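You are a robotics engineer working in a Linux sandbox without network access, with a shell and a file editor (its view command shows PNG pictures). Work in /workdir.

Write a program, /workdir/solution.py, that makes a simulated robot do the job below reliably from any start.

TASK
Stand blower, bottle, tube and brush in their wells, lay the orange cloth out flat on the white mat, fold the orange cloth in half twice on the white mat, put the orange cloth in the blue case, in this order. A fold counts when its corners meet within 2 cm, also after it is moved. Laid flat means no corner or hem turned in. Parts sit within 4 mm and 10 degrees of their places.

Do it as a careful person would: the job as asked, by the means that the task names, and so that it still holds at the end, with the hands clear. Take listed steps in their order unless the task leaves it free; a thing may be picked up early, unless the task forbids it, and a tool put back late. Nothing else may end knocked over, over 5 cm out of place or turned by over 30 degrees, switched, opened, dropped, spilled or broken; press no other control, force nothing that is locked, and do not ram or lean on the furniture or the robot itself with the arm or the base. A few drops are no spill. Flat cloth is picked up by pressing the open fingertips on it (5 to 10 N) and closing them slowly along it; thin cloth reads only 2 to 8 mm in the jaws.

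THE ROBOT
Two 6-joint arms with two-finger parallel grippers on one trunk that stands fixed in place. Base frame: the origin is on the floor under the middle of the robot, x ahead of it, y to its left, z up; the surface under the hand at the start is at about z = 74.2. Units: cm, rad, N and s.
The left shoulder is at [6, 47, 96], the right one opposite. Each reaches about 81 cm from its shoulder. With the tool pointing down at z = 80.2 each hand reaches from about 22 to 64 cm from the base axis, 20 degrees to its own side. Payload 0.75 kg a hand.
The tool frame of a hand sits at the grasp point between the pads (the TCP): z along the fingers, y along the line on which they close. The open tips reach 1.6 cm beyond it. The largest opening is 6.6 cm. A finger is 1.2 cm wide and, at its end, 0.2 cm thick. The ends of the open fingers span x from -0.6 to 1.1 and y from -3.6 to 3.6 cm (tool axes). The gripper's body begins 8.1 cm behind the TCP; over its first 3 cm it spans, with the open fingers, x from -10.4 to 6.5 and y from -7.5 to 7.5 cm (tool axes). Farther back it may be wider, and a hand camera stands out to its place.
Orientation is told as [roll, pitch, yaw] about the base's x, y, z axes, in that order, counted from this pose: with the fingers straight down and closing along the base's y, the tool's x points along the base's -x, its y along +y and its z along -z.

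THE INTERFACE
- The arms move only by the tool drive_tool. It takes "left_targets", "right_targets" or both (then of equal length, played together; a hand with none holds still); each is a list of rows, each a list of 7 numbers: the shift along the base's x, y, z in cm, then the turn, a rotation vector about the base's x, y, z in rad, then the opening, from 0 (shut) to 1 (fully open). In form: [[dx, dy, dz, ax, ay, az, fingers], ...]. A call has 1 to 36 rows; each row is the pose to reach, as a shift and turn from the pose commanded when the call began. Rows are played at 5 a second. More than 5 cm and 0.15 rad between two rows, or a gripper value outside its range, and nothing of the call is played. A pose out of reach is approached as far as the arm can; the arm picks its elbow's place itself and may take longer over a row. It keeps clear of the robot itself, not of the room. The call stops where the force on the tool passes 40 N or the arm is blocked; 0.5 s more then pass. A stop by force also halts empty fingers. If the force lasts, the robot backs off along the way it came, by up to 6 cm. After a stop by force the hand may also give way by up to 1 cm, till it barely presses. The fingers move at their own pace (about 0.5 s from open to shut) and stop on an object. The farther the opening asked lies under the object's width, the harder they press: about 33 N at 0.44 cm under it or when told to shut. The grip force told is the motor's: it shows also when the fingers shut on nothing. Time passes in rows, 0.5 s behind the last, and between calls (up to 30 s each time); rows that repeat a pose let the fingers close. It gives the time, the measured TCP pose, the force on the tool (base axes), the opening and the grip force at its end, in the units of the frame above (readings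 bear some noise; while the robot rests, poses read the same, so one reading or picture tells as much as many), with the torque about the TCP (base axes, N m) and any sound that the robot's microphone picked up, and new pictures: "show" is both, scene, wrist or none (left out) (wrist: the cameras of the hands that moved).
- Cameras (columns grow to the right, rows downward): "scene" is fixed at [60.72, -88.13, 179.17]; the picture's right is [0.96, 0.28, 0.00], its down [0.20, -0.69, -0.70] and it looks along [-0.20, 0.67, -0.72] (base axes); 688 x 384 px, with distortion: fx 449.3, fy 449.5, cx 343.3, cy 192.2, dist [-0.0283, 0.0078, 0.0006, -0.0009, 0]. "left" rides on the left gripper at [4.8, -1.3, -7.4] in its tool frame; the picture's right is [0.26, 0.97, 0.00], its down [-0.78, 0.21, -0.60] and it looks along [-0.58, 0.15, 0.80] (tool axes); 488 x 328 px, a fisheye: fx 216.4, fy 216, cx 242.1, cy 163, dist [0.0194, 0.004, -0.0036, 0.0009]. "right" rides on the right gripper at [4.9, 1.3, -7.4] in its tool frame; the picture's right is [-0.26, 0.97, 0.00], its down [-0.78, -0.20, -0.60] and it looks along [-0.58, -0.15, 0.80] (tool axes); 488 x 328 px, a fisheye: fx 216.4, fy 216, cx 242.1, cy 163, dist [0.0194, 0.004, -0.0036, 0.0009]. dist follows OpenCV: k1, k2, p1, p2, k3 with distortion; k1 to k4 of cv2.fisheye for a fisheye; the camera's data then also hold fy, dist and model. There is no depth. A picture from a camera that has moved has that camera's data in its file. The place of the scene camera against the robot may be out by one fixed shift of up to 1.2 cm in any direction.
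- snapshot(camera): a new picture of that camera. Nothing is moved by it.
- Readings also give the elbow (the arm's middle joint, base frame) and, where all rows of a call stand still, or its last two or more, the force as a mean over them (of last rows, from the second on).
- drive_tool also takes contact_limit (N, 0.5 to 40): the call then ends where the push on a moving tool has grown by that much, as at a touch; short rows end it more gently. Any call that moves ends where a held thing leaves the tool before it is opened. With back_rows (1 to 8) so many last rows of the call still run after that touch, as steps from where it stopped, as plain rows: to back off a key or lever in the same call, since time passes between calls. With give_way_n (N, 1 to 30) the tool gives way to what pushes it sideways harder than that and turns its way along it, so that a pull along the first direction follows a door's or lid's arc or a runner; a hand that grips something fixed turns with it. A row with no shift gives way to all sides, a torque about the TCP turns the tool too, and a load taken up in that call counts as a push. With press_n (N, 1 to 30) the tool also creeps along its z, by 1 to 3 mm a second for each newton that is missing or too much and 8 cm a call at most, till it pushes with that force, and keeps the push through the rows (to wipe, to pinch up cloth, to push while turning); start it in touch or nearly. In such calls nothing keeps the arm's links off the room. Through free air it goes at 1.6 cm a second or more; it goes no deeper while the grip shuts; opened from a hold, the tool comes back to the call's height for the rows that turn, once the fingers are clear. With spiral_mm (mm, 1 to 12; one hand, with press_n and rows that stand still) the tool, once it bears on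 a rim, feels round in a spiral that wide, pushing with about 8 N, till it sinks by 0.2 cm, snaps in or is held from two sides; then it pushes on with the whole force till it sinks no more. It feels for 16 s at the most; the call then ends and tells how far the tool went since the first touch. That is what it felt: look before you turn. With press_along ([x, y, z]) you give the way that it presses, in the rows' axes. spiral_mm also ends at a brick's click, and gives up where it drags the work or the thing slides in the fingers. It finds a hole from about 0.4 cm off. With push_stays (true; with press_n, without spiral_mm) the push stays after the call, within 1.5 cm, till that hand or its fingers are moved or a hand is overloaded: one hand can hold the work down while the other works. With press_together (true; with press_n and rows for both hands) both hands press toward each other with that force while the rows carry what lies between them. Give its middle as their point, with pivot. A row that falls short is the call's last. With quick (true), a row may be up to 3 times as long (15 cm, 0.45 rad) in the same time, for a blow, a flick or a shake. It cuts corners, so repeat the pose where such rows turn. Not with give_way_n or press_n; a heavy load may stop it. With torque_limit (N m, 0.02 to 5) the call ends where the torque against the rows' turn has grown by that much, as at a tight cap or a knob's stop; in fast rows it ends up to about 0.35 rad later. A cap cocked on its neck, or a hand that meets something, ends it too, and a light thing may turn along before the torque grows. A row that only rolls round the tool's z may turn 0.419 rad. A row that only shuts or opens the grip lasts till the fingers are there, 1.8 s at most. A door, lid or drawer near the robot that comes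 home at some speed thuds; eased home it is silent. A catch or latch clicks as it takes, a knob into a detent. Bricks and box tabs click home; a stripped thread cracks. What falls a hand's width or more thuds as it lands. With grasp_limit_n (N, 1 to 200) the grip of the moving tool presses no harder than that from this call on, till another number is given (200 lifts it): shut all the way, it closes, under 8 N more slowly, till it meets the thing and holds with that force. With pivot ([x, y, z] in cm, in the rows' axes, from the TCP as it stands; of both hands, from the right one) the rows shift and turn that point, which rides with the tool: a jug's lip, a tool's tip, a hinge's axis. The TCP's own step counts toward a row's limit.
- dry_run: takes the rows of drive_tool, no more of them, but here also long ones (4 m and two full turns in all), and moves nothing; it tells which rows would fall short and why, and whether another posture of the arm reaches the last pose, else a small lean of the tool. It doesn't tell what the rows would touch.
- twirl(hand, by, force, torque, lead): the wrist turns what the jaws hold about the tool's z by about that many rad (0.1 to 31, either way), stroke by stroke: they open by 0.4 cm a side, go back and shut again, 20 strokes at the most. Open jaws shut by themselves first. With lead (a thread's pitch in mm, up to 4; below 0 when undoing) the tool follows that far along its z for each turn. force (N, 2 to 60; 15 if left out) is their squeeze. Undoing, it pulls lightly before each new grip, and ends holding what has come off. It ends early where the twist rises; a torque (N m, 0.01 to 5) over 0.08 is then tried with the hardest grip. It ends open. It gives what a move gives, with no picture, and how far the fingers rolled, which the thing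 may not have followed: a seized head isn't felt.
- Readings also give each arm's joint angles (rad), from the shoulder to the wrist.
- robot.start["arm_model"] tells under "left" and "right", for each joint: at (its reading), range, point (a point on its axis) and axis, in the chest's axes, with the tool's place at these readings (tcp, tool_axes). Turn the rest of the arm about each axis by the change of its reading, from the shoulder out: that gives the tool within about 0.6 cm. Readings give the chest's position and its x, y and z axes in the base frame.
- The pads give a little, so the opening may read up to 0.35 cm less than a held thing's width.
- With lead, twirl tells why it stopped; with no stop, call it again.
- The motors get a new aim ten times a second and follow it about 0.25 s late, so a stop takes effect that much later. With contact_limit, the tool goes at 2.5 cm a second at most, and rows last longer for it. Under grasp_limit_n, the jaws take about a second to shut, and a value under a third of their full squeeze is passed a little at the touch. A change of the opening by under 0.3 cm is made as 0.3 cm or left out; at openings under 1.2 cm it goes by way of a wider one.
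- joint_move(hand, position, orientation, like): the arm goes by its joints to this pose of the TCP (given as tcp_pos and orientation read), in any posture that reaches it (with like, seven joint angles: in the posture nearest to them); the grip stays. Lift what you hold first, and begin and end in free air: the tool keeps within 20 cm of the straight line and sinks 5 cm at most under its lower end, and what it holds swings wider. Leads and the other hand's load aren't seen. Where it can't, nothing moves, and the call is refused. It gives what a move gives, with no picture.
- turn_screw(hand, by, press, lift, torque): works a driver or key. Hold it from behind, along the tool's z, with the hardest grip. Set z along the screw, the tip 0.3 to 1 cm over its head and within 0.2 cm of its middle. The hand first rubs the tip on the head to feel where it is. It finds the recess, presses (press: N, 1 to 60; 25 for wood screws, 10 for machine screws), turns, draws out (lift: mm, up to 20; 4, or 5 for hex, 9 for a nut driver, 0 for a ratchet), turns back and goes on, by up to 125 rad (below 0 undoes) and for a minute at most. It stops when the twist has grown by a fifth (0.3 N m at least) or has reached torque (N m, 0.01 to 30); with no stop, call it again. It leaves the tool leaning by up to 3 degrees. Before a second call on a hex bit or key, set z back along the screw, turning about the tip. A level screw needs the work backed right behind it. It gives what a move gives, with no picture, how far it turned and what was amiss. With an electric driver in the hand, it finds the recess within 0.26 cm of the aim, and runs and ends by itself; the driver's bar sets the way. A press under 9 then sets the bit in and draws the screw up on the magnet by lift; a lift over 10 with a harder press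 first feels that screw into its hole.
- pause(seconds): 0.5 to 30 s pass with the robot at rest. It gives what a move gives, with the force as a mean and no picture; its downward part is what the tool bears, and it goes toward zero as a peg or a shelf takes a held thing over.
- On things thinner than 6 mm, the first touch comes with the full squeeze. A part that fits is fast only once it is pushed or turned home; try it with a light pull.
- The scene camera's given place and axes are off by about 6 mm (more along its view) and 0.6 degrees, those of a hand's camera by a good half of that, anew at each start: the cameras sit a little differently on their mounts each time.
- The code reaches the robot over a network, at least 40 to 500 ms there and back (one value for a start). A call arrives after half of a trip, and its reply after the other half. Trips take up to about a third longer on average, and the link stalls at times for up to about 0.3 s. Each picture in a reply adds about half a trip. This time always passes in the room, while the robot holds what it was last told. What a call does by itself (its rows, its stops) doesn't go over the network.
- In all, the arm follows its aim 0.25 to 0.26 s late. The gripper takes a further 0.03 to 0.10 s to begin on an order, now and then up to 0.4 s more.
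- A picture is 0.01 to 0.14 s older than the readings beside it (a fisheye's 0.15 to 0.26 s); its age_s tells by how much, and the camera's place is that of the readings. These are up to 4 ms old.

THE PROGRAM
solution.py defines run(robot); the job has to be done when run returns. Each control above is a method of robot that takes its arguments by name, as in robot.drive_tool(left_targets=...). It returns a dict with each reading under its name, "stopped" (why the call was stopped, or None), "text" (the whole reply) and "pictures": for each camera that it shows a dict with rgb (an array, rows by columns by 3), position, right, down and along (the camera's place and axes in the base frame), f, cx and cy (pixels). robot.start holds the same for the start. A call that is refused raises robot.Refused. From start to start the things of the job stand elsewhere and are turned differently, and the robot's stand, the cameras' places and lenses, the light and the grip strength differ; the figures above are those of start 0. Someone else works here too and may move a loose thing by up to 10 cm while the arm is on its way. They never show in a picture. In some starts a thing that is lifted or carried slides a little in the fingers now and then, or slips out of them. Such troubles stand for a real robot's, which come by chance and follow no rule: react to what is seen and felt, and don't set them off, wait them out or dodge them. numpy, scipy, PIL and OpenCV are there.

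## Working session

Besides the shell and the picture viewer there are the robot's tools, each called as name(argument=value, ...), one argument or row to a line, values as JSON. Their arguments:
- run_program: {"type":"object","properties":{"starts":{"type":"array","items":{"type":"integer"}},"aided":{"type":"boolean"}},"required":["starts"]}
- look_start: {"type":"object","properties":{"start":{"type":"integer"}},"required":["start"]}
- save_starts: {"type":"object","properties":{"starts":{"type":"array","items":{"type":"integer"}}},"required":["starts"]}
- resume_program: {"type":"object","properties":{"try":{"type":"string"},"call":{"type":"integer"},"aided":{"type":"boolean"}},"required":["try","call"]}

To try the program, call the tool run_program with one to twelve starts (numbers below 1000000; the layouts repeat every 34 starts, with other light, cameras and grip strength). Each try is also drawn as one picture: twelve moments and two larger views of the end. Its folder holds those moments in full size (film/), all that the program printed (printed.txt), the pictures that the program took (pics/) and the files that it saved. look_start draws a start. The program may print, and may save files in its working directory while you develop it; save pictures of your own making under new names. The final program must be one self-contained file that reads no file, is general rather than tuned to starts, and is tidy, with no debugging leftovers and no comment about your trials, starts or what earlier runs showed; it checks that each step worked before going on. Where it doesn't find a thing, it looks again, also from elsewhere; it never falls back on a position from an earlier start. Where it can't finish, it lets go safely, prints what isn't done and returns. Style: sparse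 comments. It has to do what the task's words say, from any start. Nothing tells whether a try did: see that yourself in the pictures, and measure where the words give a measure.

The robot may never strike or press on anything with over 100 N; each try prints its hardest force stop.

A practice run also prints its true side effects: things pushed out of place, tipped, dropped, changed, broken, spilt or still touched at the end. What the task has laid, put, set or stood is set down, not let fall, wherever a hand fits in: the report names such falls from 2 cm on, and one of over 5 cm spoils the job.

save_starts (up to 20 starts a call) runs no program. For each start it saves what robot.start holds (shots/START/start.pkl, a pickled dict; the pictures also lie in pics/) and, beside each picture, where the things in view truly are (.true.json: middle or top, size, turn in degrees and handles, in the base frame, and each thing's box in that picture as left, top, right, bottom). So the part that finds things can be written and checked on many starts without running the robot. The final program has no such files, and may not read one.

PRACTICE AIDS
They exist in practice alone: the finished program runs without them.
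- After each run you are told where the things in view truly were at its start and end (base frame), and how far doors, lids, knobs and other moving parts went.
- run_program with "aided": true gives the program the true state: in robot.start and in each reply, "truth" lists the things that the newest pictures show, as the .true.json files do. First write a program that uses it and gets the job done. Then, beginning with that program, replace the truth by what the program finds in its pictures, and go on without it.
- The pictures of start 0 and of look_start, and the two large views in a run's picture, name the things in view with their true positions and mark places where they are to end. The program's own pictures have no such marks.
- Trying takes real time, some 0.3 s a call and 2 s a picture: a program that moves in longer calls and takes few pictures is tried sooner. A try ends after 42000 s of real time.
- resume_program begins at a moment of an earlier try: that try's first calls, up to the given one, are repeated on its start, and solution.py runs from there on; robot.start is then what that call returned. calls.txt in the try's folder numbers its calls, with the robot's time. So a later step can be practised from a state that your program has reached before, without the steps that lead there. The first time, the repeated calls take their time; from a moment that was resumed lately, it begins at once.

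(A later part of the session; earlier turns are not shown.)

View /workdir/runs/229_start87/film.png

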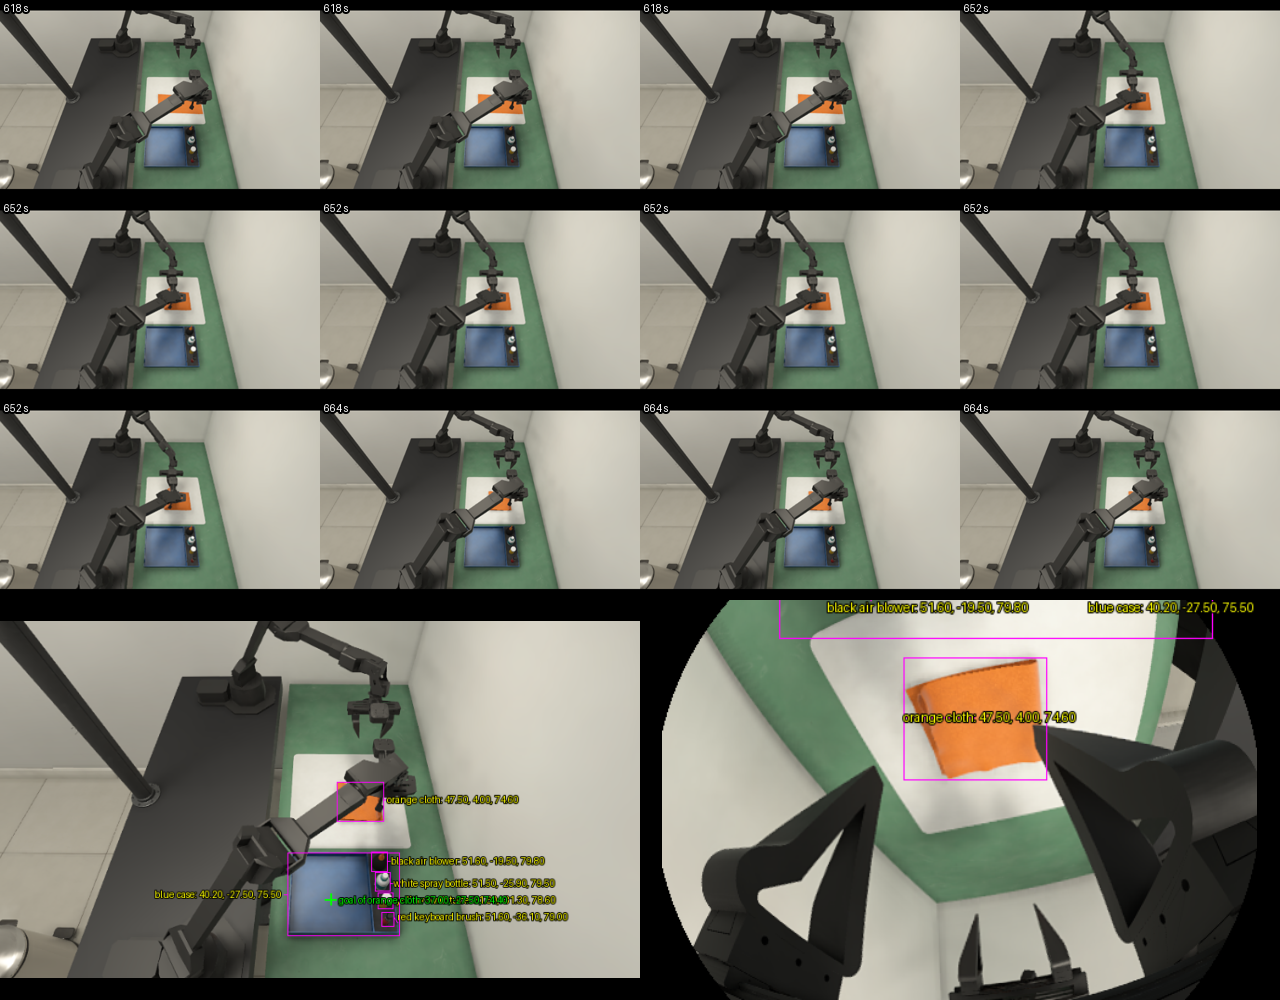

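```bash
cd /workdir && cat > p1.py <<'EOF'
from ed import *
sub('t30.py','c.case.place[:2]+=d[:2]','c.case=Case(*(c.case.place+[*d[:2],0,0]))')
sub('t30.py','room=c.room(a.pose)','stand=stand(a.pose)')
sub('t30.py','def mock','''def stand(p):
    B=p[0]+HAND_BALLS[:,:3]@p[1].T; return (np.hypot(np.maximum(B[:,0]-STAND_X,0),np.maximum(B[:,2]-STAND_Z,0))-HAND_BALLS[:,3]).min()
def mock''')
sub('src/g_fold.py','''        self.move({arm: [arm.hand(middle + arm.side * span / 2 * across + 3 * UP, grip.closing, grip.lean) for middle in (first, first + drag)]
                   for arm, grip in grips.items()}, step=1.5)
''','''        self.move({arm: [arm.hand(middle + arm.side * span / 2 * across + 3 * UP, grips[arm].closing, lean * across) for middle in (first, first + drag)]
                   for arm, lean in zip(self.arms, (-0.25, 0.6))}, step=1.5)
''')
EOF
python3 p1.py; ./build.sh full.py; python3 t30.py
```

```text
MAT 38.5 1 [ 32.   -32.47   0.  ]
   turn [41.  3.] miss=-0.01(r.bear) jump=-0.14(l.hover) q4=0.19(l.touch_down) stand=3.85(r.bear) items=6.45(l.bear) reach=-0.0(r.lift_off) roll=2.23(l.hover) arms=2.3(bear)
   slide [48.5  2. ] miss=-0.01(l.bear) jump=-0.15(l.hover) q4=0.35(l.touch_down) stand=20.3(l.touch_down) items=8.75(l.bear) reach=1.12(l.bear) roll=2.18(r.park) arms=16.5(park)
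   second_fold [48.   3.5] miss=-0.01(l.second_fold) jump=-0.36(l.second_fold) q4=0.32(l.second_fold) stand=2.58(l.take_end) items=2.64(r.shed) reach=-0.0(l.lift_off) roll=1.36(r.bear) arms=0.1(take_end)
   stow [ 32.  -32.5] miss=-0.01(l.lift_off) jump=-0.18(r.hover) q4=0.48(r.shed) stand=4.85(r.shed) items=9.0(l.hover) reach=0.71(l.park) roll=0.19(r.lift_off) arms=4.8(take_spine)
MAT 38.5 11 [ 32.   -22.47   0.  ]
   turn [41.  7.] miss=-0.01(r.bear) jump=-0.12(l.bear) q4=0.18(l.touch_down) stand=1.07(r.bear) items=7.42(l.bear) reach=0.25(r.lift_off) roll=1.96(l.hover) arms=3.6(lift_off)
   slide [48.5  7. ] miss=-0.01(l.bear) jump=-0.13(l.hover) q4=0.67(l.touch_down) stand=22.02(r.park) items=9.0(l.bear) reach=0.33(l.lift_off) roll=2.11(l.hover) arms=16.5(park)
   second_fold [48.   8.5] miss=-0.01(l.lift_off) jump=-0.55(l.second_fold) q4=0.23(l.second_fold) stand=2.58(l.take_end) items=3.59(r.shed) reach=0.02(r.carry) roll=1.44(r.shed) arms=0.2(take_end)
   stow FAIL the right hand cannot reach [41. 10. 77.] stats.items()])
         ~^^^
  File "/workdir/lib.py", line 2286, in stow
    self.take_spine(Folded(outline))
    ~~~~~~~~~~~~~~~^^^^^^^^^^^^^^^^^
  File "/workdir/lib.py", line 2264, in take_spine
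    self.follow({right: [under(*place, z) for place in places]}, press_n=2, press_along=[0, 0, -1])
    ~~~~~~~~~~~^^^^^^^^^^^^^^^^^^^^^^^^^^^^^^^^^^^^^^^^^^^^^^^^^^^^^^^^^^^^^^^^^^^^^^^^^^^^^^^^^^^^

MAT 43.5 1 [ 37.   -32.47   0.  ]
   turn [41.  3.] miss=-0.01(r.bear) jump=-0.12(l.hover) q4=0.26(l.touch_down) stand=5.06(r.bear) items=6.45(l.bear) reach=-0.0(r.lift_off) roll=2.18(l.hover) arms=2.3(bear)
   slide [48.5  2. ] miss=-0.01(l.bear) jump=-0.15(l.hover) q4=0.35(l.touch_down) stand=20.3(l.touch_down) items=8.75(l.bear) reach=1.12(l.bear) roll=2.18(r.park) arms=16.5(park)
   second_fold [48.   3.5] miss=-0.01(l.second_fold) jump=-0.36(l.second_fold) q4=0.32(l.second_fold) stand=2.58(l.take_end) items=2.64(r.shed) reach=-0.0(l.lift_off) roll=1.36(r.bear) arms=0.1(take_end)
   stow [ 37.  -32.5] miss=-0.01(l.lift_off) jump=-0.18(r.hover) q4=0.51(r.tow) stand=6.75(r.take_spine) items=6.48(r.tow) reach=0.71(l.park) roll=0.17(r.lift_off) arms=4.8(take_spine)
MAT 43.5 6 [ 37.   -27.47   0.  ]
   turn [41.  3.] miss=-0.01(l.lift_off) jump=-0.33(l.touch_down) q4=0.17(l.bear) stand=3.12(r.bear) items=6.85(l.lift_off) reach=-0.0(r.lift_off) roll=1.01(l.touch_down) arms=2.6(lift_off)
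   slide [48.5  2. ] miss=-0.01(l.bear) jump=-0.15(l.hover) q4=0.35(l.touch_down) stand=20.3(l.touch_down) items=8.75(l.bear) reach=1.12(l.bear) roll=2.18(r.park) arms=16.5(park)
   second_fold [48.   3.5] miss=-0.01(l.second_fold) jump=-0.36(l.second_fold) q4=0.32(l.second_fold) stand=2.58(l.take_end) items=2.64(r.shed) reach=-0.0(l.lift_off) roll=1.36(r.bear) arms=0.1(take_end)
   stow [ 37.  -27.5] miss=-0.01(l.lift_off) jump=-0.18(r.hover) q4=0.51(r.tow) stand=6.75(r.take_spine) items=6.19(r.tow) reach=0.71(l.park) roll=0.3(r.lift_off) arms=4.8(take_spine)
MAT 48.5 1 [ 42.   -32.47   0.  ]
   turn [41.  3.] miss=-0.01(r.bear) jump=-0.12(l.hover) q4=0.26(l.touch_down) stand=5.06(r.bear) items=6.45(l.bear) reach=-0.0(r.lift_off) roll=2.18(l.hover) arms=2.3(bear)
   slide [48.5  2. ] miss=-0.01(l.bear) jump=-0.15(l.hover) q4=0.35(l.touch_down) stand=20.3(l.touch_down) items=8.75(l.bear) reach=1.12(l.bear) roll=2.18(r.park) arms=16.5(park)
   second_fold [48.   3.5] miss=-0.01(l.second_fold) jump=-0.36(l.second_fold) q4=0.32(l.second_fold) stand=2.58(l.take_end) items=2.64(r.shed) reach=-0.0(l.lift_off) roll=1.36(r.bear) arms=0.1(take_end)
   stow [ 42.  -32.5] miss=-0.01(l.lift_off) jump=-0.18(r.hover) q4=0.51(r.tow) stand=6.75(r.take_spine) items=1.75(r.tow) reach=0.71(l.park) roll=0.17(r.lift_off) arms=4.8(take_spine)
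MAT 53.5 1 [ 47.   -32.47   0.  ]
   turn [43.5  5. ] miss=-0.0(l.bear) jump=-0.12(l.hover) q4=0.29(l.touch_down) stand=6.84(r.bear) items=7.56(r.touch_down) reach=0.09(r.lift_off) roll=2.14(l.hover) arms=2.0(lift_off)
   slide FAIL the cloth is out of reach Traceback (most recent call last):
  File "/workdir/t30.py", line 38, in do
    try: f(o); print('  ',f.__name__,c.cloth_at[:2].round(1),*[f'{k}={v[0]}({v[1]})' for k,v in c.stats.items()])
         ~^^^
  File "/workdir/lib.py", line 2163, in slide
    self.shove({self.left: outline.centre + lead + np.linspace(0 * shift, shif
   second_fold [48.   3.5] miss=-0.01(l.second_fold) jump=-0.36(l.second_fold) q4=0.32(l.second_fold) stand=2.58(l.take_end) items=2.64(r.shed) reach=-0.0(l.lift_off) roll=1.36(r.bear) arms=0.1(take_end)
   stow [ 47.  -32.5] miss=-0.01(l.lift_off) jump=-0.18(r.hover) q4=0.51(r.tow) stand=6.75(r.take_spine) items=-1.36(r.tow) reach=0.71(l.park) roll=0.17(r.lift_off) arms=4.8(take_spine)
```

```bash
cd /workdir && sed -n '/    def obstacles/,/^    def [a-n]/p' src/d_items.py | head -12; cat > p1.py <<'EOF'
from ed import *
sub('t30.py','c.stats={}\n    def setq','c.stats={}; B=c.obstacles()+[*d,0]; c.obstacles=lambda *a:B\n    def setq')
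cut('src/g_fold.py','    def folding_place','    def fingertips','''    def off_place(self, outline):
        """The shift that brings a half or a quarter to where both hands can work on it, clear of the wells."""
        if outline.is_folded(2):
            return np.clip(outline.centre, (45, 0, MAT_Z), (51, 4, MAT_Z)) - outline.centre
        return (48.5, max(self.mat.centre[1] - 4, 2.0), MAT_Z) - outline.centre

''')
cut('src/g_fold.py','    def shove','    def corner_near','''    def shove(self, options):
        """Draws the cloth along the first tracks within reach; pressed fingertips move all its layers alike."""
        for tracks in options:
            if grips := self.fingertips(tracks):
                self.hover(grips)
                self.touch_down(grips, 4)
                self.bear_down({arm: [(point - track[0], 0.0) for point in [*track[1:], track[-1]]] for arm, track in tracks.items()}, 4)
                tell(self, "shoved")  #D
                self.cloth_at = self.cloth_at + np.mean([track[-1] - track[0] for track in tracks.values()], 0)
                return self.lift_off(grips)
        raise OutOfReach("the cloth is out of reach")

    def turn(self, outline):
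        """Turns the half till its fold lies along the right side."""
        axis = heading(outline.long_bearing())
        turn, aside = -(bearing(axis) + 0.08) * UP, np.sign(bearing(axis)) * np.cross(axis, UP)
        shift = (max(self.mat.centre[0] - 10, 41), max(self.mat.centre[1] - 4, 3), MAT_Z) - outline.centre
        self.shove({arm: [outline.centre + share * (shift + (0, y, 0)) + arm.side * rot(share * turn) @ ((radius + share) * axis + lead * aside)
                          for share in np.linspace(0, 1, 20)] for arm in self.arms}
                   for y, (radius, lead) in itertools.product((0, 2, -2, 4), ((11, 5), (9.5, 3.5))))

    def slide(self, outline):
        """Draws the cloth into place by its leading part."""
        shift = self.off_place(outline)
        ahead = outline.centre + np.outer(np.linspace(8, 0, 9), unit(shift))
        self.shove({arm: np.linspace(point, point + shift, min(int(norm(shift) / 0.6) + 3, 30))}
                   for point in ahead[outline.depth(ahead) > 2] for arm in self.arms)

''')
sub('src/g_fold.py','(-1, 15, 7.5, np.pi / 2, 0.2)','(-1, 15, 7.5, 1.52, 0.2)')
sub('src/g_fold.py','(0, y, z, np.pi / 2, 0)','(0, y, z, 1.52, 0)')
sub('src/g_fold.py','Grip(last, self.case.yaw - np.pi / 2, 3.0)','Grip(last, arm.closing, 3.0)')
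sub('src/h_job.py','''            return self.stow, 2
''','''            return (self.slide if norm(self.off_place(outline)) > 1.2 else self.stow), 2
''')
sub('src/h_job.py','norm(outline.centre - self.folding_place())','norm(self.off_place(outline))')
sub('t30.py','''    def moved_in''','''    def is_folded(s,n): return s.sides().max()<20
    def depth(s,P): return np.min([cross(unit(b-a),P-a) for a,b in zip(s.Q,np.roll(s.Q,-1,0))],0)
    def moved_in''')
sub('t30.py','c.outline=o\n','c.outline=o; c.cloth_at=o.centre\n')
cut('t30.py','    do(c.second_fold',None,'''    m=c.cloth_at[:2]
    for d,yaw in (((2,0),.14),((-2,0),-.22),((0,2),.14),((0,-2),-.22),((0,0),0)): do(c.second_fold,Fake(m+d,yaw,29.6,14.6))
    o=Fake(c.cloth_at[:2],0,14.6,14.6)
    if norm(c.off_place(o))>1.2: do(c.slide,o)
    for m,yaw in ((c.cloth_at[:2],0),((44,5),.15),((51.5,5),-.15),((44,-1),-.15)): do(c.stow,Fake(m,yaw,14.6,14.6))
''')
sub('t30.py',"for k,v in c.stats.items()]","for k,v in c.stats.items() if v[0]<dict(miss=-.1,jump=-.3,q4=.2,stand=2,items=3,reach=-.5,roll=.25,arms=1)[k]]")
sub('t30.py',"traceback.format_exc()[-700:-300]","[f.name for f in traceback.extract_tb(e.__traceback__)]")
EOF
python3 p1.py; ./build.sh full.py; python3 t30.py
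```

```text
    def obstacles(self, but=None):
        return np.vstack([self.heap] + [item.spheres() for item in self.items if item is not but and item.foot is not None])

    @staticmethod
    def opening_for(item):
        return min(FULL_OPEN, item.width + 2.2)

    @staticmethod
    def grasp_pose(item, foot, yaw, tilt):
MAT 38.5 1 [ 32.   -32.47   0.  ]
   turn [41.  3.] q4=0.19(l.touch_down)
   slide [48.5  2. ]
   second_fold [49.3  4.8] arms=0.2(take_end)
   second_fold [46.7  2.1] jump=-0.73(l.second_fold) q4=0.16(l.second_fold) stand=1.31(l.take_end) arms=0.1(take_end)
   second_fold [49.3  6.8] items=2.27(r.shed) arms=0.2(take_end)
   second_fold [46.7  0.1] jump=-0.59(l.second_fold) q4=0.18(l.second_fold) arms=0.1(take_end)
   second_fold [48.2  3.7] jump=-0.33(l.second_fold) arms=0.1(take_end)
   stow [ 32.  -32.5] roll=0.24(r.lift_off)
   stow [ 32.  -32.5] roll=0.24(r.lift_off)
   stow FAIL the right hand cannot reach [45.  6. 77.] ['do', 'stow', 'take_spine', 'follow', 'rows']
   stow [ 32.  -32.5] roll=0.24(r.lift_off)
MAT 38.5 11 [ 32.   -22.47   0.  ]
   turn [41.  7.] q4=0.18(l.touch_down) stand=1.07(r.bear)
   slide [48.5  7. ]
   second_fold FAIL the cloth is out of reach ['do', 'second_fold', 'take_end', 'hover']
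   second_fold [46.7  7.1] jump=-1.46(l.second_fold) q4=0.08(l.second_fold) stand=1.31(l.take_end) items=0.39(r.shed) arms=0.1(take_end)
   second_fold FAIL the right hand cannot reach [54.  5. 78.] ['do', 'second_fold', 'shed', 'follow', 'rows']
   second_fold [46.7  5.1] jump=-1.2(l.second_fold) q4=0.1(l.second_fold) items=-0.4(r.shed) arms=0.1(take_end)
   second_fold [48.2  8.7] jump=-0.48(l.second_fold) items=-1.71(r.shed) arms=0.2(take_end)
   slide [48.2  4. ] items=2.81(l.bear)
   stow [ 32.  -22.5]
   stow [ 32.  -22.5]
   stow FAIL the right hand cannot reach [45.  6. 77.] ['do', 'stow', 'take_spine', 'follow', 'rows']
   stow [ 32.  -22.5]
MAT 43.5 1 [ 37.   -32.47   0.  ]
   turn [41.  3.]
   slide [48.5  2. ]
   second_fold [49.3  4.8] arms=0.2(take_end)
   second_fold [46.7  2.1] jump=-0.73(l.second_fold) q4=0.16(l.second_fold) stand=1.31(l.take_end) arms=0.1(take_end)
   second_fold [49.3  6.8] arms=0.2(take_end)
   second_fold [46.7  0.1] jump=-0.59(l.second_fold) q4=0.18(l.second_fold) arms=0.1(take_end)
   second_fold [48.2  3.7] jump=-0.33(l.second_fold) arms=0.1(take_end)
   stow [ 37.  -32.5] roll=0.2(r.lift_off)
   stow [ 37.  -32.5] roll=0.2(r.lift_off)
   stow FAIL the right hand cannot reach [45.  6. 77.] ['do', 'stow', 'take_spine', 'follow', 'rows']
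   stow [ 37.  -32.5] roll=0.2(r.lift_off)
MAT 43.5 6 [ 37.   -27.47   0.  ]
   turn [41.  3.] jump=-0.33(l.touch_down) q4=0.17(l.bear)
   slide [48.5  2. ]
   second_fold [49.3  4.8] items=1.02(r.shed) arms=0.2(take_end)
   second_fold [46.7  2.1] jump=-0.73(l.second_fold) q4=0.16(l.second_fold) stand=1.31(l.take_end) items=1.68(r.shed) arms=0.1(take_end)
   second_fold [49.3  6.8] items=0.77(r.shed) arms=0.2(take_end)
   second_fold [46.7  0.1] jump=-0.59(l.second_fold) q4=0.18(l.second_fold) items=0.06(r.shed) arms=0.1(take_end)
   second_fold [48.2  3.7] jump=-0.33(l.second_fold) items=2.25(r.shed) arms=0.1(take_end)
   stow [ 37.  -27.5]
   stow [ 37.  -27.5]
   stow FAIL the right hand cannot reach [45.  6. 77.] ['do', 'stow', 'take_spine', 'follow', 'rows']
   stow [ 37.  -27.5]
MAT 48.5 1 [ 42.   -32.47   0.  ]
   turn [41.  3.]
   slide [48.5  2. ]
   second_fold [49.3  4.8] arms=0.2(take_end)
   second_fold [46.7  2.1] jump=-0.73(l.second_fold) q4=0.16(l.second_fold) stand=1.31(l.take_end) arms=0.1(take_end)
   second_fold [49.3  6.8] arms=0.2(take_end)
   second_fold [46.7  0.1] jump=-0.59(l.second_fold) q4=0.18(l.second_fold) arms=0.1(take_end)
   second_fold [48.2  3.7] jump=-0.33(l.second_fold) arms=0.1(take_end)
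   stow [ 42.  -32.5] roll=0.18(r.lift_off)
   stow [ 42.  -32.5] roll=0.18(r.lift_off)
   stow FAIL the right hand cannot reach [45.  6. 77.] ['do', 'stow', 'take_spine', 'follow', 'rows']
   stow [ 42.  -32.5] roll=0.18(r.lift_off)
MAT 53.5 1 [ 47.   -32.47   0.  ]
   turn [43.5  5. ]
   slide [48.5  2. ]
   second_fold [49.3  4.8] arms=0.2(take_end)
   second_fold [46.7  2.1] jump=-0.73(l.second_fold) q4=0.16(l.second_fold) stand=1.31(l.take_end) arms=0.1(take_end)
   second_fold [49.3  6.8] arms=0.2(take_end)
   second_fold [46.7  0.1] jump=-0.59(l.second_fold) q4=0.18(l.second_fold) arms=0.1(take_end)
   second_fold [48.2  3.7] jump=-0.33(l.second_fold) arms=0.1(take_end)
   stow [ 47.  -32.5] roll=0.17(r.lift_off)
   stow [ 47.  -32.5] roll=0.17(r.lift_off)
   stow FAIL the right hand cannot reach [45.  6. 77.] ['do', 'stow', 'take_spine', 'follow', 'rows']
   stow [ 47.  -32.5] roll=0.17(r.lift_off)
```

```bash
cd /workdir && cat > t31.py <<'EOF'
from t30 import *
c=mock(43.5,6); L,R=c.arms
for ly in (-.1,-.25,-.4,-.5):
  for lx in (0,-.15,-.3):
    out=[]
    for m in ([35,2,3],[33,6,3],[26,4,3],[24,6,3],[29,6,7.5],[37,6,8]):
        m=np.array(m)+MAT_Z*UP; pl=L.hand(m+[0,5.1,0],0,np.array([lx,ly,0])); pr=R.hand(m-[0,5.1,0],np.pi,np.array([0,.6,0])); q=L.inverse(*pl); qr=R.inverse(*pr)
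        out.append('%5.2f/%4.1f/%4.1f'%(q[4] if q is not None else -9,arms_gap({L:pl,R:pr}),stand(pl)))
        if ly==-.1 and lx==0: print('R',m,qr.round(2),stand(pr))
    print(ly,lx,*out)
EOF
python3 t31.py
```

```text
R [35.   2.  77.2] [ 0.83  0.62  1.76  1.    0.48 -1.58] 10.12819795907891
R [33.   6.  77.2] [ 0.92  0.66  1.67  0.92  0.46 -1.41] 8.24576119656772
R [26.   4.  77.2] [ 1.03  0.54  1.93  1.18  0.32 -1.6 ] 2.4468559402488905
R [24.   6.  77.2] [ 1.1   0.56  1.89  1.11  0.29 -1.48] 1.558495249911167
R [29.   6.  81.7] [ 1.    0.51  1.77  0.81  0.45 -1.24] 7.849961137367453
R [37.   6.  82.2] [ 0.85  0.62  1.53  0.73  0.62 -1.25] 14.107379791183284
-0.1 0  0.91/-1.1/10.9  0.80/-1.1/ 9.1  0.74/-1.1/ 4.1  0.69/-1.1/ 3.5  0.86/-1.1/ 9.3  0.99/-1.1/15.2
-0.1 -0.15  1.07/-0.5/12.8  0.96/-0.5/11.0  0.87/-0.5/ 5.6  0.81/-0.5/ 4.4  1.00/-0.5/ 9.9  1.15/-0.5/17.1
-0.1 -0.3  1.24/ 0.8/14.7  1.12/ 0.8/12.9  1.02/ 0.8/ 7.1  0.95/ 0.8/ 5.3  1.15/ 0.8/10.3  1.32/ 0.8/18.3
-0.25 0  0.73/ 0.7/10.7  0.64/ 0.7/ 9.0  0.56/ 0.7/ 3.8  0.50/ 0.7/ 3.2  0.70/ 0.7/ 9.2  0.84/ 0.7/15.1
-0.25 -0.15  0.91/ 1.1/12.7  0.82/ 1.1/10.9  0.71/ 1.1/ 5.4  0.66/ 1.1/ 4.3  0.85/ 1.1/ 9.9  1.01/ 1.1/16.9
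-0.25 -0.3  1.09/ 2.2/14.6  1.00/ 2.2/12.8  0.88/ 2.2/ 6.9  0.82/ 2.2/ 5.3  1.02/ 2.2/10.3  1.19/ 2.2/18.3
-0.4 0  0.59/ 2.8/10.5  0.52/ 2.8/ 8.7  0.41/ 2.8/ 3.4  0.36/ 2.8/ 2.6  0.56/ 2.8/ 8.8  0.71/ 2.8/14.7
-0.4 -0.15  0.78/ 3.1/12.5  0.72/ 3.1/10.6  0.59/ 3.1/ 5.0  0.55/ 3.1/ 3.9  0.74/ 3.1/ 9.9  0.90/ 3.1/16.6
-0.4 -0.3  0.98/ 4.0/14.4  0.91/ 4.0/12.5  0.78/ 4.0/ 6.6  0.73/ 4.0/ 5.2  0.92/ 4.0/10.3  1.09/ 4.0/18.3
-0.5 0  0.53/ 4.3/10.3  0.48/ 4.3/ 8.5  0.36/ 4.3/ 2.9  0.32/ 4.3/ 2.2  0.50/ 4.3/ 8.4  0.65/ 4.3/14.4
-0.5 -0.15  0.73/ 4.6/12.3  0.68/ 4.6/10.4  0.55/ 4.6/ 4.6  0.52/ 4.6/ 3.4  0.69/ 4.6/ 9.9  0.85/ 4.6/16.3
-0.5 -0.3  0.92/ 5.4/14.2  0.87/ 5.4/12.3  0.74/ 5.4/ 6.3  0.70/ 5.4/ 4.8  0.87/ 5.4/10.3  1.04/ 5.4/18.2
```

```bash
cd /workdir && cat > p1.py <<'EOF'
from ed import *
sub('src/g_fold.py','grips[arm].closing, lean * across)','grips[arm].closing, lean)')
sub('src/g_fold.py','zip(self.arms, (-0.25, 0.6))','zip(self.arms, (-0.25 * across - 0.15 * way, 0.6 * across))')
sub('src/g_fold.py','(48.5, max(self.mat.centre[1] - 4, 2.0), MAT_Z)','(48.5, max(self.mat.centre[1] - 7, 2), MAT_Z)')
sub('src/g_fold.py','(45, 0, MAT_Z), (51, 4, MAT_Z)','(43, -1, MAT_Z), (48, 4, MAT_Z)')
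sub('src/g_fold.py','-(bearing(axis) + 0.08) * UP','-1.025 * bearing(axis) * UP')
sub('src/g_fold.py','''        drag = 2 * across - max(half.far_left[0] - 56.4, 2) * way
''','''        drags = (1.7 + self.off_place(outline) @ across) * across - np.outer(np.arange(3, 12.5, 0.5), way)
        drag = drags[np.argmin(np.abs(norm((half.far_right + drags - self.right.shoulder)[:, :2]) - 65.3))]
''')
sub('t30.py','(((2,0),.14),((-2,0),-.22),((0,2),.14),((0,-2),-.22),((0,0),0))','(((2,0),.14),((-2,0),-.12),((0,2),.14),((0,2),-.12),((0,-2),-.12),((0,0),0))')
sub('t30.py','((44,5),.15),((51.5,5),-.15),((44,-1),-.15)','((42,5),.15),((49,5),-.15),((42,-2),-.15)')
sub('src/h_job.py','abs(outline.long_bearing() + 0.04) > 0.18','abs(outline.long_bearing()) > 0.13')
EOF
python3 p1.py; ./build.sh full.py; python3 t30.py
```

```text
MAT 38.5 1 [ 32.   -32.47   0.  ]
   turn [41.  3.]
   slide [48.5  2. ]
   second_fold [45.1  4.5] arms=0.2(take_end)
   second_fold [49.   2.5] jump=-0.52(l.second_fold) stand=0.88(l.take_end) arms=0.1(take_end)
   second_fold [43.6  4.5] stand=1.5(r.second_fold) arms=0.2(take_end)
   second_fold [49.   2.5] jump=-0.65(l.second_fold) q4=0.19(l.second_fold) arms=0.1(take_end)
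   second_fold [49.   2.5] jump=-0.44(l.second_fold) arms=0.1(take_end)
   second_fold [46.6  3.4] jump=-0.33(l.second_fold) arms=0.1(take_end)
   stow [ 32.  -32.5] roll=0.24(r.lift_off)
   stow [ 32.  -32.5] roll=0.24(r.lift_off)
   stow FAIL the right hand cannot reach [43.  7. 77.] ['do', 'stow', 'take_spine', 'follow', 'rows']
   stow [ 32.  -32.5] stand=1.87(r.take_spine) roll=0.24(r.lift_off)
MAT 38.5 11 [ 32.   -22.47   0.  ]
   turn [41.  7.] q4=0.19(l.touch_down) stand=1.26(r.bear)
   slide [48.5  4. ]
   second_fold FAIL the cloth is out of reach ['do', 'second_fold', 'take_end', 'hover']
   second_fold [47.   4.5] jump=-0.63(l.second_fold) stand=0.88(l.take_end) items=-0.55(r.shed) arms=0.1(take_end)
   second_fold [43.1  6.5] jump=-0.31(l.second_fold) stand=1.44(r.second_fold) items=1.23(r.bear) arms=0.2(take_end)
   second_fold [47.   4.5] jump=-0.84(l.second_fold) q4=0.16(l.second_fold) items=-0.55(r.shed) arms=0.2(take_end)
   second_fold [47.   4.5] jump=-0.52(l.second_fold) items=-0.55(r.shed) arms=0.1(take_end)
   second_fold [44.6  5.4] jump=-0.39(l.second_fold) stand=1.73(r.second_fold) items=0.75(r.shed) arms=0.1(take_end)
   slide [44.6  4. ] items=2.65(l.bear)
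   stow [ 32.  -22.5]
   stow [ 32.  -22.5]
   stow FAIL the right hand cannot reach [43.  7. 77.] ['do', 'stow', 'take_spine', 'follow', 'rows']
   stow [ 32.  -22.5] stand=1.87(r.take_spine)
MAT 43.5 1 [ 37.   -32.47   0.  ]
   turn [41.  3.]
   slide [48.5  2. ]
   second_fold [45.1  4.5] arms=0.2(take_end)
   second_fold [49.   2.5] jump=-0.52(l.second_fold) stand=0.88(l.take_end) arms=0.1(take_end)
   second_fold [43.6  4.5] stand=1.5(r.second_fold) arms=0.2(take_end)
   second_fold [49.   2.5] jump=-0.65(l.second_fold) q4=0.19(l.second_fold) arms=0.1(take_end)
   second_fold [49.   2.5] jump=-0.44(l.second_fold) arms=0.1(take_end)
   second_fold [46.6  3.4] jump=-0.33(l.second_fold) arms=0.1(take_end)
   stow [ 37.  -32.5] roll=0.2(r.lift_off)
   stow [ 37.  -32.5] roll=0.2(r.lift_off)
   stow FAIL the right hand cannot reach [43.  7. 77.] ['do', 'stow', 'take_spine', 'follow', 'rows']
   stow [ 37.  -32.5] stand=1.87(r.take_spine) roll=0.2(r.lift_off)
MAT 43.5 6 [ 37.   -27.47   0.  ]
   turn [41.  3.]
   slide [48.5  2. ]
   second_fold [45.1  4.5] items=2.82(r.bear) arms=0.2(take_end)
   second_fold [49.   2.5] jump=-0.52(l.second_fold) stand=0.88(l.take_end) items=1.5(r.shed) arms=0.1(take_end)
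   second_fold [43.6  4.5] stand=1.5(r.second_fold) arms=0.2(take_end)
   second_fold [49.   2.5] jump=-0.65(l.second_fold) q4=0.19(l.second_fold) items=1.5(r.shed) arms=0.1(take_end)
   second_fold [49.   2.5] jump=-0.44(l.second_fold) items=1.5(r.shed) arms=0.1(take_end)
   second_fold [46.6  3.4] jump=-0.33(l.second_fold) arms=0.1(take_end)
   stow [ 37.  -27.5]
   stow [ 37.  -27.5]
   stow FAIL the right hand cannot reach [43.  7. 77.] ['do', 'stow', 'take_spine', 'follow', 'rows']
   stow [ 37.  -27.5] stand=1.87(r.take_spine)
MAT 48.5 1 [ 42.   -32.47   0.  ]
   turn [41.  3.]
   slide [48.5  2. ]
   second_fold [45.1  4.5] arms=0.2(take_end)
   second_fold [49.   2.5] jump=-0.52(l.second_fold) stand=0.88(l.take_end) arms=0.1(take_end)
   second_fold [43.6  4.5] stand=1.5(r.second_fold) arms=0.2(take_end)
   second_fold [49.   2.5] jump=-0.65(l.second_fold) q4=0.19(l.second_fold) arms=0.1(take_end)
   second_fold [49.   2.5] jump=-0.44(l.second_fold) arms=0.1(take_end)
   second_fold [46.6  3.4] jump=-0.33(l.second_fold) arms=0.1(take_end)
   stow [ 42.  -32.5] roll=0.18(r.lift_off)
   stow [ 42.  -32.5] roll=0.18(r.lift_off)
   stow FAIL the right hand cannot reach [43.  7. 77.] ['do', 'stow', 'take_spine', 'follow', 'rows']
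   stow [ 42.  -32.5] stand=1.87(r.take_spine) roll=0.18(r.lift_off)
MAT 53.5 1 [ 47.   -32.47   0.  ]
   turn [43.5  5. ]
   slide [48.5  2. ]
   second_fold [45.1  4.5] arms=0.2(take_end)
   second_fold [49.   2.5] jump=-0.52(l.second_fold) stand=0.88(l.take_end) arms=0.1(take_end)
   second_fold [43.6  4.5] stand=1.5(r.second_fold) arms=0.2(take_end)
   second_fold [49.   2.5] jump=-0.65(l.second_fold) q4=0.19(l.second_fold) arms=0.1(take_end)
   second_fold [49.   2.5] jump=-0.44(l.second_fold) arms=0.1(take_end)
   second_fold [46.6  3.4] jump=-0.33(l.second_fold) arms=0.1(take_end)
   stow [ 47.  -32.5] roll=0.17(r.lift_off)
   stow [ 47.  -32.5] roll=0.17(r.lift_off)
   stow FAIL the right hand cannot reach [43.  7. 77.] ['do', 'stow', 'take_spine', 'follow', 'rows']
   stow [ 47.  -32.5] stand=1.87(r.take_spine) roll=0.17(r.lift_off)
```

```bash
cd /workdir && cat > p1.py <<'EOF'
from ed import *
sub('src/g_fold.py','(43, -1, MAT_Z), (48, 4, MAT_Z)','(44, -1, MAT_Z), (47.5, 3, MAT_Z)')
sub('src/g_fold.py','quarter.yaw + 0.2, 0.85','max(quarter.yaw, 0) + 0.2, 0.85')
cut('src/g_fold.py','        drags = (1.7','        self.move({arm: [arm.hand(middle','''        drag = self.drag_for(half, grips[self.right])
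''')
sub('src/g_fold.py','''    def second_fold(''','''    def drag_for(self, half, grip):
        """How far to draw the half back and aside, so that the right hand gets to the far end and keeps clear of the wells."""
        def merit(drag):
            poses = [self.right.hand(half.far_right + drag + (x, 2.5, 1.5), grip.closing, grip.lean) for x in (-5, 0)]
            gap = min(hand_gap(pose, grip.width, self.obstacles()) for pose in poses)
            return min(gap, 3) - 8 * max(np.arccos(-poses[1][1][2, 2]) - 0.75, 0) - 0.1 * norm(drag - (-6, 2, 0))

        return max((np.array([-back, aside, 0]) for back in np.arange(3, half.near_right[0] - 22.5) for aside in range(7)), key=merit)

    def second_fold(''')
sub('src/h_job.py','> 2.2:','> 1.5:')
sub('t30.py','(((2,0),.14),((-2,0),-.12),((0,2),.14),((0,2),-.12),((0,-2),-.12),((0,0),0))','(((1.5,0),.13),((-1.5,0),-.12),((0,1.5),.13),((0,1.5),-.12),((0,-1.5),-.12),((0,0),0))')
sub('t30.py','((42,5),.15),((49,5),-.15),((42,-2),-.15)','((43,4),.15),((47.5,4.2),-.15),((48.7,3),.15)')
sub('t30.py','((38.5,1),(38.5,11),(43.5,1),(43.5,6),(48.5,1),(53.5,1))','((38.5,6),(38.5,11),(43.5,6),(48.5,1))')
EOF
python3 p1.py; ./build.sh full.py; python3 t30.py
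```

```text
MAT 38.5 6 [ 32.   -27.47   0.  ]
   turn [41.  5.]
   slide [48.5  2. ]
   second_fold FAIL the cloth is out of reach ['do', 'second_fold', 'take_end', 'hover']
   second_fold [46.5  3.8] jump=-0.52(l.second_fold) stand=1.35(l.take_end) arms=0.1(take_end)
   second_fold [45.1  5.3] items=2.01(r.bear) arms=0.2(take_end)
   second_fold [47.   5.3] jump=-0.61(l.second_fold) arms=0.1(take_end)
   second_fold [46.   2.3] jump=-0.45(l.second_fold) items=2.47(r.carry) arms=0.1(take_end)
   second_fold [46.1  3.7] jump=-0.33(l.second_fold) items=2.83(r.bear) arms=0.1(take_end)
   stow [ 32.  -27.5]
   stow [ 32.  -27.5]
   stow [ 32.  -27.5] miss=-0.76(r.take_spine)
   stow [ 32.  -27.5]
MAT 38.5 11 [ 32.   -22.47   0.  ]
   turn [41.  7.] q4=0.19(l.touch_down) stand=1.26(r.bear)
   slide [48.5  4. ]
   second_fold FAIL the cloth is out of reach ['do', 'second_fold', 'take_end', 'hover']
   second_fold [45.5  7.8] jump=-0.64(l.second_fold) stand=1.35(l.take_end) items=1.14(r.shed) arms=0.1(take_end)
   second_fold FAIL the cloth is out of reach ['do', 'second_fold', 'take_end', 'hover']
   second_fold [45.   8.3] jump=-0.78(l.second_fold) q4=0.17(l.second_fold) stand=1.97(r.second_fold) items=1.66(r.shed) arms=0.2(take_end)
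   second_fold [45.   7.3] jump=-0.55(l.second_fold) stand=1.97(r.second_fold) items=1.36(r.shed) arms=0.1(take_end)
   second_fold [44.1  7.7] jump=-0.39(l.second_fold) stand=1.57(r.second_fold) items=1.82(r.shed) arms=0.1(take_end)
   slide [44.1  3. ] items=2.48(l.bear)
   stow [ 32.  -22.5]
   stow [ 32.  -22.5]
   stow [ 32.  -22.5] miss=-0.76(r.take_spine)
   stow [ 32.  -22.5]
MAT 43.5 6 [ 37.   -27.47   0.  ]
   turn [41.  3.]
   slide [48.5  2. ]
   second_fold [45.6  4.8] arms=0.2(take_end)
   second_fold [46.5  2.8] jump=-0.52(l.second_fold) stand=1.35(l.take_end) items=2.57(r.shed) arms=0.1(take_end)
   second_fold [46.1  4.3] arms=0.2(take_end)
   second_fold [47.   4.3] jump=-0.61(l.second_fold) arms=0.1(take_end)
   second_fold [47.   3.3] jump=-0.45(l.second_fold) items=2.83(r.shed) arms=0.1(take_end)
   second_fold [46.1  3.7] jump=-0.33(l.second_fold) arms=0.1(take_end)
   stow [ 37.  -27.5]
   stow [ 37.  -27.5]
   stow [ 37.  -27.5] miss=-0.76(r.take_spine)
   stow [ 37.  -27.5]
MAT 48.5 1 [ 42.   -32.47   0.  ]
   turn [41.  3.]
   slide [48.5  2. ]
   second_fold [47.6  2.8] arms=0.2(take_end)
   second_fold [47.5  2.8] jump=-0.52(l.second_fold) stand=1.35(l.take_end) arms=0.1(take_end)
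   second_fold [46.1  4.3] arms=0.2(take_end)
   second_fold [49.   4.3] jump=-0.61(l.second_fold) arms=0.1(take_end)
   second_fold [49.   1.3] jump=-0.45(l.second_fold) arms=0.1(take_end)
   second_fold [49.1  2.7] jump=-0.33(l.second_fold) arms=0.1(take_end)
   slide [47.5  2.7]
   stow [ 42.  -32.5] roll=0.18(r.lift_off)
   stow [ 42.  -32.5] roll=0.18(r.lift_off)
   stow [ 42.  -32.5] miss=-0.76(r.take_spine) roll=0.18(r.lift_off)
   stow [ 42.  -32.5] roll=0.18(r.lift_off)
```

```bash
cd /workdir && cat > p1.py <<'EOF'
from ed import *
sub('src/g_fold.py','(48.5, max(self.mat.centre[1] - 7, 2), MAT_Z)','(min(self.mat.centre[0] + 9, 48.5), max(self.mat.centre[1] - 7, 2), MAT_Z)')
sub('src/g_fold.py','drag - (-6, 2, 0)','drag - (-7.7, 1.7, 0)')
EOF
python3 p1.py; sed -n '/^class Exp/,/^def pinch/p;/^def popq/,/^def gather/p;/^def restore/,/^def truth/p' dev.py; cat > half.py <<'EOF'
ROUNDS=7
def run(robot):
    V.update(popq()); log('SEEN 0 VARIANT',V); e=Exp(robot,'/workdir/runs/%s/packed'%V['state'])
    def body(c):
        c.cloth_at=c.mat.point(-4,3); c.creased=True; c.pack_cloth(V.get('folds',1)); c.park(*c.arms); log('DONE')
    record(e.c,robot,body)
EOF
python3 - <<'EOF'
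from ed import *
sub('src/h_job.py','''        folds, stuck = 0, False
''','''        folds, stuck = 0, False
        folds = V.get("folds", 0)  #D
''')
sub('half.py',"V.get('folds',1)","")
EOF
echo '[{"state":"116_start87","folds":1}]' > queue.json; ./build.sh half.py
```

```text
def restore(cls,robot,name):
    d,a,rd=load(name)
    c=object.__new__(cls); c.__dict__.update(d); c.robot=robot
    c.reading={**rd,**(robot.start if robot else {})}
    c.arms=[]
    for x in a:
        arm=object.__new__(Arm); arm.__dict__.update(x); arm.rig=c; arm.sightings=[]; arm.finger_edges=None; c.arms.append(arm)
    c.arms=tuple(c.arms); c.left,c.right=c.arms
    c.packed=[i for i in c.items if i.name in d.get('npacked',[p.name for p in d.get('packed',[])])]; c.holder=c.outline=None; c.cloth_state='x'
    if len(c.packed)==4: c.heap=c.heap[:0]
    if c.case and len(c.case.place)==3: c.case=Case(*c.case.place)
    return c
def truth(c,name):
class Exp:
    def __init__(s,robot,name):
        s.c=c=restore(Job if 'Job' in globals() else Folder,robot,name); c.__dict__.setdefault('misses',0); c.stale=0; c.strokes=np.zeros(4); c.wary=True; c.laid=None; s.ims=[]; s.t=time.time()
        for a in c.arms: a.grip=1.0 if a.opening>6.3 else 0.0 if a.opening<1 else a.opening/6.6
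    def snap(s,*a,tag=''):
        c=s.c
        for x in a:
            v=c.scene() if x is None else c.look(x); im=v.rgb
            if x is None:
                u=v.project(c.mat.point(0,0,12)).astype(int); x0=int(np.clip(u[0]-122,0,688-244)); y0=int(np.clip(u[1]-82,0,384-164))
                im=cv2.resize(im[y0:y0+164,x0:x0+244],None,fx=2,fy=2,interpolation=cv2.INTER_CUBIC)
            im=im.copy(); cv2.putText(im,f'{len(s.ims)} {tag}',(5,20),0,.6,(255,255,0),2); s.ims.append(im)
        log(len(s.ims)-1,tag,c.reading['t'],round(time.time()-s.t),ct(c),c.left.opening,c.right.opening)
        sheet(s.ims,'sheet.png',4,.8)
        return v
    def own(s): return np.array(truth(s.c,'cloth')['own_corners'])
def pinch(c,goals,width=4.0,force=4,z=MAT_Z,hover=6,rows=6):
def popq():
    with open('/workdir/queue.json','r+') as f:
        fcntl.flock(f,fcntl.LOCK_EX); q=json.load(f); v=q.pop(0); f.seek(0); f.truncate(); json.dump(q,f)
    return v
def gather(c,arm,g,press,stop,rise,rows=5):
```

resume_program(
  try="118_start87",
  call=366,
  aided=true,
)

```text
start 87: the program ran to its end; ended at 774 s after 113 calls; force stops 0; side effects: none; picture: runs/240_start87/film.png
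truly, at the start (base frame, cm): black air blower middle [51.4, 39.2, 79.4], turned -174.0 degrees; white spray bottle middle [42.5, 44.8, 79.1], turned 87.0 degrees; yellow swab tube middle [43.1, 33.6, 78.2], turned -69.0 degrees; red keyboard brush middle [61.8, 29.5, 78.6], turned -78.0 degrees; orange cloth middle [31.5, 41.8, 76.1], its own corners [[27.1, 40.1, 74.1], [35.9, 37.2, 74.1], [32.4, 35.3, 82.7], [29.9, 56.0, 74.3]], 22% lying open; white mat top [43.5, 6.0, 74.2], turned -90.0 degrees; blue case top [37.0, -27.5, 74.4], turned -90.0 degrees; blue case middle [40.2, -27.5, 75.5], turned -90.0 degrees
truly, at the end (base frame, cm): black air blower middle [51.6, -19.5, 79.8], turned 100.0 degrees; white spray bottle middle [51.5, -25.9, 79.5], turned 16.0 degrees; yellow swab tube middle [51.6, -31.3, 78.6], turned -112.0 degrees; red keyboard brush middle [51.6, -36.1, 79.0], turned -122.0 degrees; orange cloth middle [35.9, -30.1, 74.9], its own corners [[30.1, -22.8, 74.5], [30.3, -22.7, 74.6], [29.9, -21.6, 74.6], [30.3, -21.9, 75.0]], 26% lying open; white mat top [43.5, 6.0, 74.2], turned -90.0 degrees; blue case top [37.0, -27.5, 74.4], turned -90.0 degrees; blue case middle [40.2, -27.5, 75.5], turned -90.0 degrees; silver upright middle [33.5, -75.0, 77.0], turned -90.0 degrees
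```

```bash
cd /workdir && cut -c1-200 runs/240_start87/log.txt | grep -v "true mid\|closing\|pinched mid"; S=0.8 G=XXX ./show.sh 240
```

```text
SEEN 0 VARIANT {'state': '116_start87', 'folds': 1}
SEEN 0 580.0 area 422 True (0.49, 75.3) 0:0.72*3 1:0.88 2:0.80 3:0.79*0
   shape 1 [14.34 29.7  14.32 29.12] [0.31 0.24 0.1  0.38] 0.13 CALL [3]
STEP turn
  down [ 0.22 -0.08  0.   74.68  7.8 ] [ 0.07 -0.01 -0.12 74.38  9.5 ]
  shoved   0:(11.2 4.4 0.1) 1:(11.5 4.1 0.2) 2:(-17.5 0.2 1.3) 3:(-17.7 0.3 0.1) max 29.4 [0.0, 0.0] R (-13.0 0.9 0.3) L (8.0 -6.9 0.4) top 76.2 [51.6, -19.5]
NEAR arms -0.05 pack_cloth see_cloth cloth_views move
SEEN 1 596.8 area 415 True (0.5, 75.5) 0:0.68*3 1:0.76 2:0.84 3:0.76*1
   shape 1 [28.96 14.62 29.3  13.92] [0.09 0.14 0.55 0.88] 0.45 CALL [14]
STEP slide
  down [ 0.08 -0.13 -0.06 74.76 10.3 ]
  shoved   0:(17.8 4.3 0.1) 1:(18.1 4.0 0.2) 2:(-11.2 1.8 1.3) 3:(-11.4 2.0 0.2) max 29.6 [0.0, 6.6] R (-13.3 -43.7 26.8) L (12.3 -4.0 0.4) top 75.5 [51.6, -19.5]
SEEN 2 617.1 area 419 True (0.5, 75.5) 0:0.74 1:0.78 2:0.72*1 3:0.54*3
   shape 1 [29.62 14.34 29.42 13.96] [0.11 0.14 0.39 0.47] 0.19 CALL [25]
STEP second_fold
  down [-0.08  0.18 -3.36 74.69  8.5 ]
  pinched  0:(17.1 3.9 0.1) 1:(17.3 3.6 0.2) 2:(-12.1 0.9 1.1) 3:(-12.0 1.7 0.2) max 29.5 [6.6, 0.22] R (-8.1 -9.9 0.6) L (-10.1 3.2 16.4) top 76.5 [51.6, -19.5]
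NEAR arms 0.24 second_fold take_end go move
  mid      0:(17.1 3.9 0.1) 1:(17.3 3.6 0.2) 2:(-11.3 1.5 2.4) 3:(-11.6 1.9 1.7) max 29.0 [5.49, 0.2] R (-8.3 -9.5 2.6) L (-7.2 -3.5 2.0) top 78.4 [51.6, -19.5]
  shut     0:(17.0 4.0 0.1) 1:(17.1 3.7 0.2) 2:(-11.3 1.2 3.6) 3:(-11.4 1.5 3.1) max 28.7 [0.27, 0.2] R (-8.3 -9.5 2.6) L (-9.3 0.1 1.1) top 78.4 [51.6, -19.5]
  along 12.3
NEAR arms 0.16 body pack_cloth second_fold move
  back     0:(7.6 7.1 0.1) 1:(7.7 6.9 0.2) 2:(-16.4 3.9 5.4) 3:(-16.8 3.8 5.5) max 25.3 [0.27, 0.2] R (-16.6 -7.4 3.3) L (-17.1 2.5 2.4) top 79.7 [51.6, -19.5]
  HELD [ 0.53 -0.21 -3.34  0.63  0.21 -3.33] apart 0.42 0.27
  top_     0:(7.6 7.1 0.1) 1:(7.7 6.9 0.2) 2:(-3.6 3.9 10.9) 3:(-4.0 3.8 10.9) max 16.2 [0.27, 0.2] R (-4.3 -7.7 7.6) L (-3.8 2.0 8.2) top 85.1 [51.6, -19.5]
  seen [7.84 7.  ] [ 9.75 -7.17]
  down_    0:(7.6 7.1 0.1) 1:(7.7 6.9 0.2) 2:(4.8 6.6 4.5) 3:(4.4 6.5 4.6) max 5.6 [0.27, 0.2] R (6.5 -4.8 2.0) L (4.5 4.7 2.0) top 78.9 [51.6, -19.5]
  FOLDED   0:(7.6 7.1 0.1) 1:(7.7 6.9 0.2) 2:(8.6 7.5 0.1) 3:(8.3 6.9 0.7) max 1.1 [3.47, 3.49] R (10.5 -4.8 7.5) L (9.1 5.1 7.8) top 76.4 [51.6, -19.5]
  case [ 37.24 -27.83   0.     0.02] 0.48
SEEN 3 675.1 area 217 True (0.26, 76.4) 0:0.70 1:0.02 2:0.69*2 3:0.80
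   shape 2 [14.55 14.76 15.51 14.48] [0.44 0.85 0.53 0.55] 0.73 CALL [59]
STEP slide
  down [-0.11 -0.06  0.1  74.67  6.1 ]
  shoved   0:(7.6 5.8 0.1) 1:(7.7 5.6 0.2) 2:(8.6 6.2 0.1) 3:(8.4 5.6 0.7) max 1.1 [0.0, 6.38] R (-13.3 -43.8 26.3) L (2.4 -7.4 0.6) top 76.4 [51.6, -19.5]
  case [ 37.24 -27.9    0.01  -0.22] 0.57
SEEN 4 700.5 area 217 True (0.27, 76.4) 0:0.65 1:0.05 2:0.85*2 3:0.83
   shape 2 [14.39 14.84 15.7  14.57] [0.46 0.87 0.43 0.64] 0.68 CALL [73]
STEP stow
  down [  0.03  -0.03 -20.82  74.75   8.4 ]
  slid     0:(7.6 5.7 0.1) 1:(7.8 5.5 0.2) 2:(8.7 6.1 0.1) 3:(8.4 5.5 0.7) max 1.2 [0.0, 4.0] R (-3.3 0.9 1.7) L (4.6 -0.9 0.4) top 76.6 [51.6, -19.5]
  slid     0:(7.6 5.7 0.1) 1:(7.8 5.5 0.2) 2:(8.7 6.1 0.1) 3:(8.4 5.5 0.7) max 1.2 [0.0, 3.94] R (-3.0 -0.8 1.6) L (4.6 -0.9 0.5) top 76.6 [51.6, -19.5]
  spine    0:(7.5 5.7 0.1) 1:(7.7 5.5 0.2) 2:(8.5 6.2 0.2) 3:(7.9 5.6 0.7) max 1.1 [0.0, 0.37] R (-1.4 -4.1 0.7) L (4.6 -1.0 0.5) top 77.1 [51.6, -19.5]
  case off [ 0.17  0.25 -0.01  0.22]
  turned   0:(-15.2 -11.1 0.1) 1:(-15.0 -10.9 0.2) 2:(-15.6 -9.9 0.1) 3:(-15.2 -10.4 0.7) max 1.3 [0.0, 0.29] R (-8.3 -19.1 5.9) L (-12.7 32.3 26.9) top 83.9 [51.6, -19.5]
  in       0:(-13.7 -29.1 0.3) 1:(-13.5 -29.0 0.4) 2:(-14.0 -27.9 0.3) 3:(-13.6 -28.1 0.8) max 1.2 [0.0, 0.29] R (-6.1 -38.3 1.5) L (-12.7 32.3 26.9) top 79.5 [51.6, -19.5]
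  STOWED   0:(-13.4 -28.8 0.3) 1:(-13.2 -28.7 0.4) 2:(-13.6 -27.6 0.4) 3:(-13.2 -27.9 0.8) max 1.2 [0.0, 3.04] R (-6.6 -42.4 7.7) L (-12.7 32.3 26.9) top 76.6 [51.6, -19.5]
  case [ 37.24 -28.07   0.02  -0.38] 0.6
SEEN 5 771.5 area 232 True (0.26, 76.6) 0:0.96 1:0.10 2:0.41 3:0.80*2
   shape 2 [14.99 15.84 15.05 14.88] [0.02 0.25 0.65 0.28] 0.18 CALL [112]
DONE
== runs/240_start87
```

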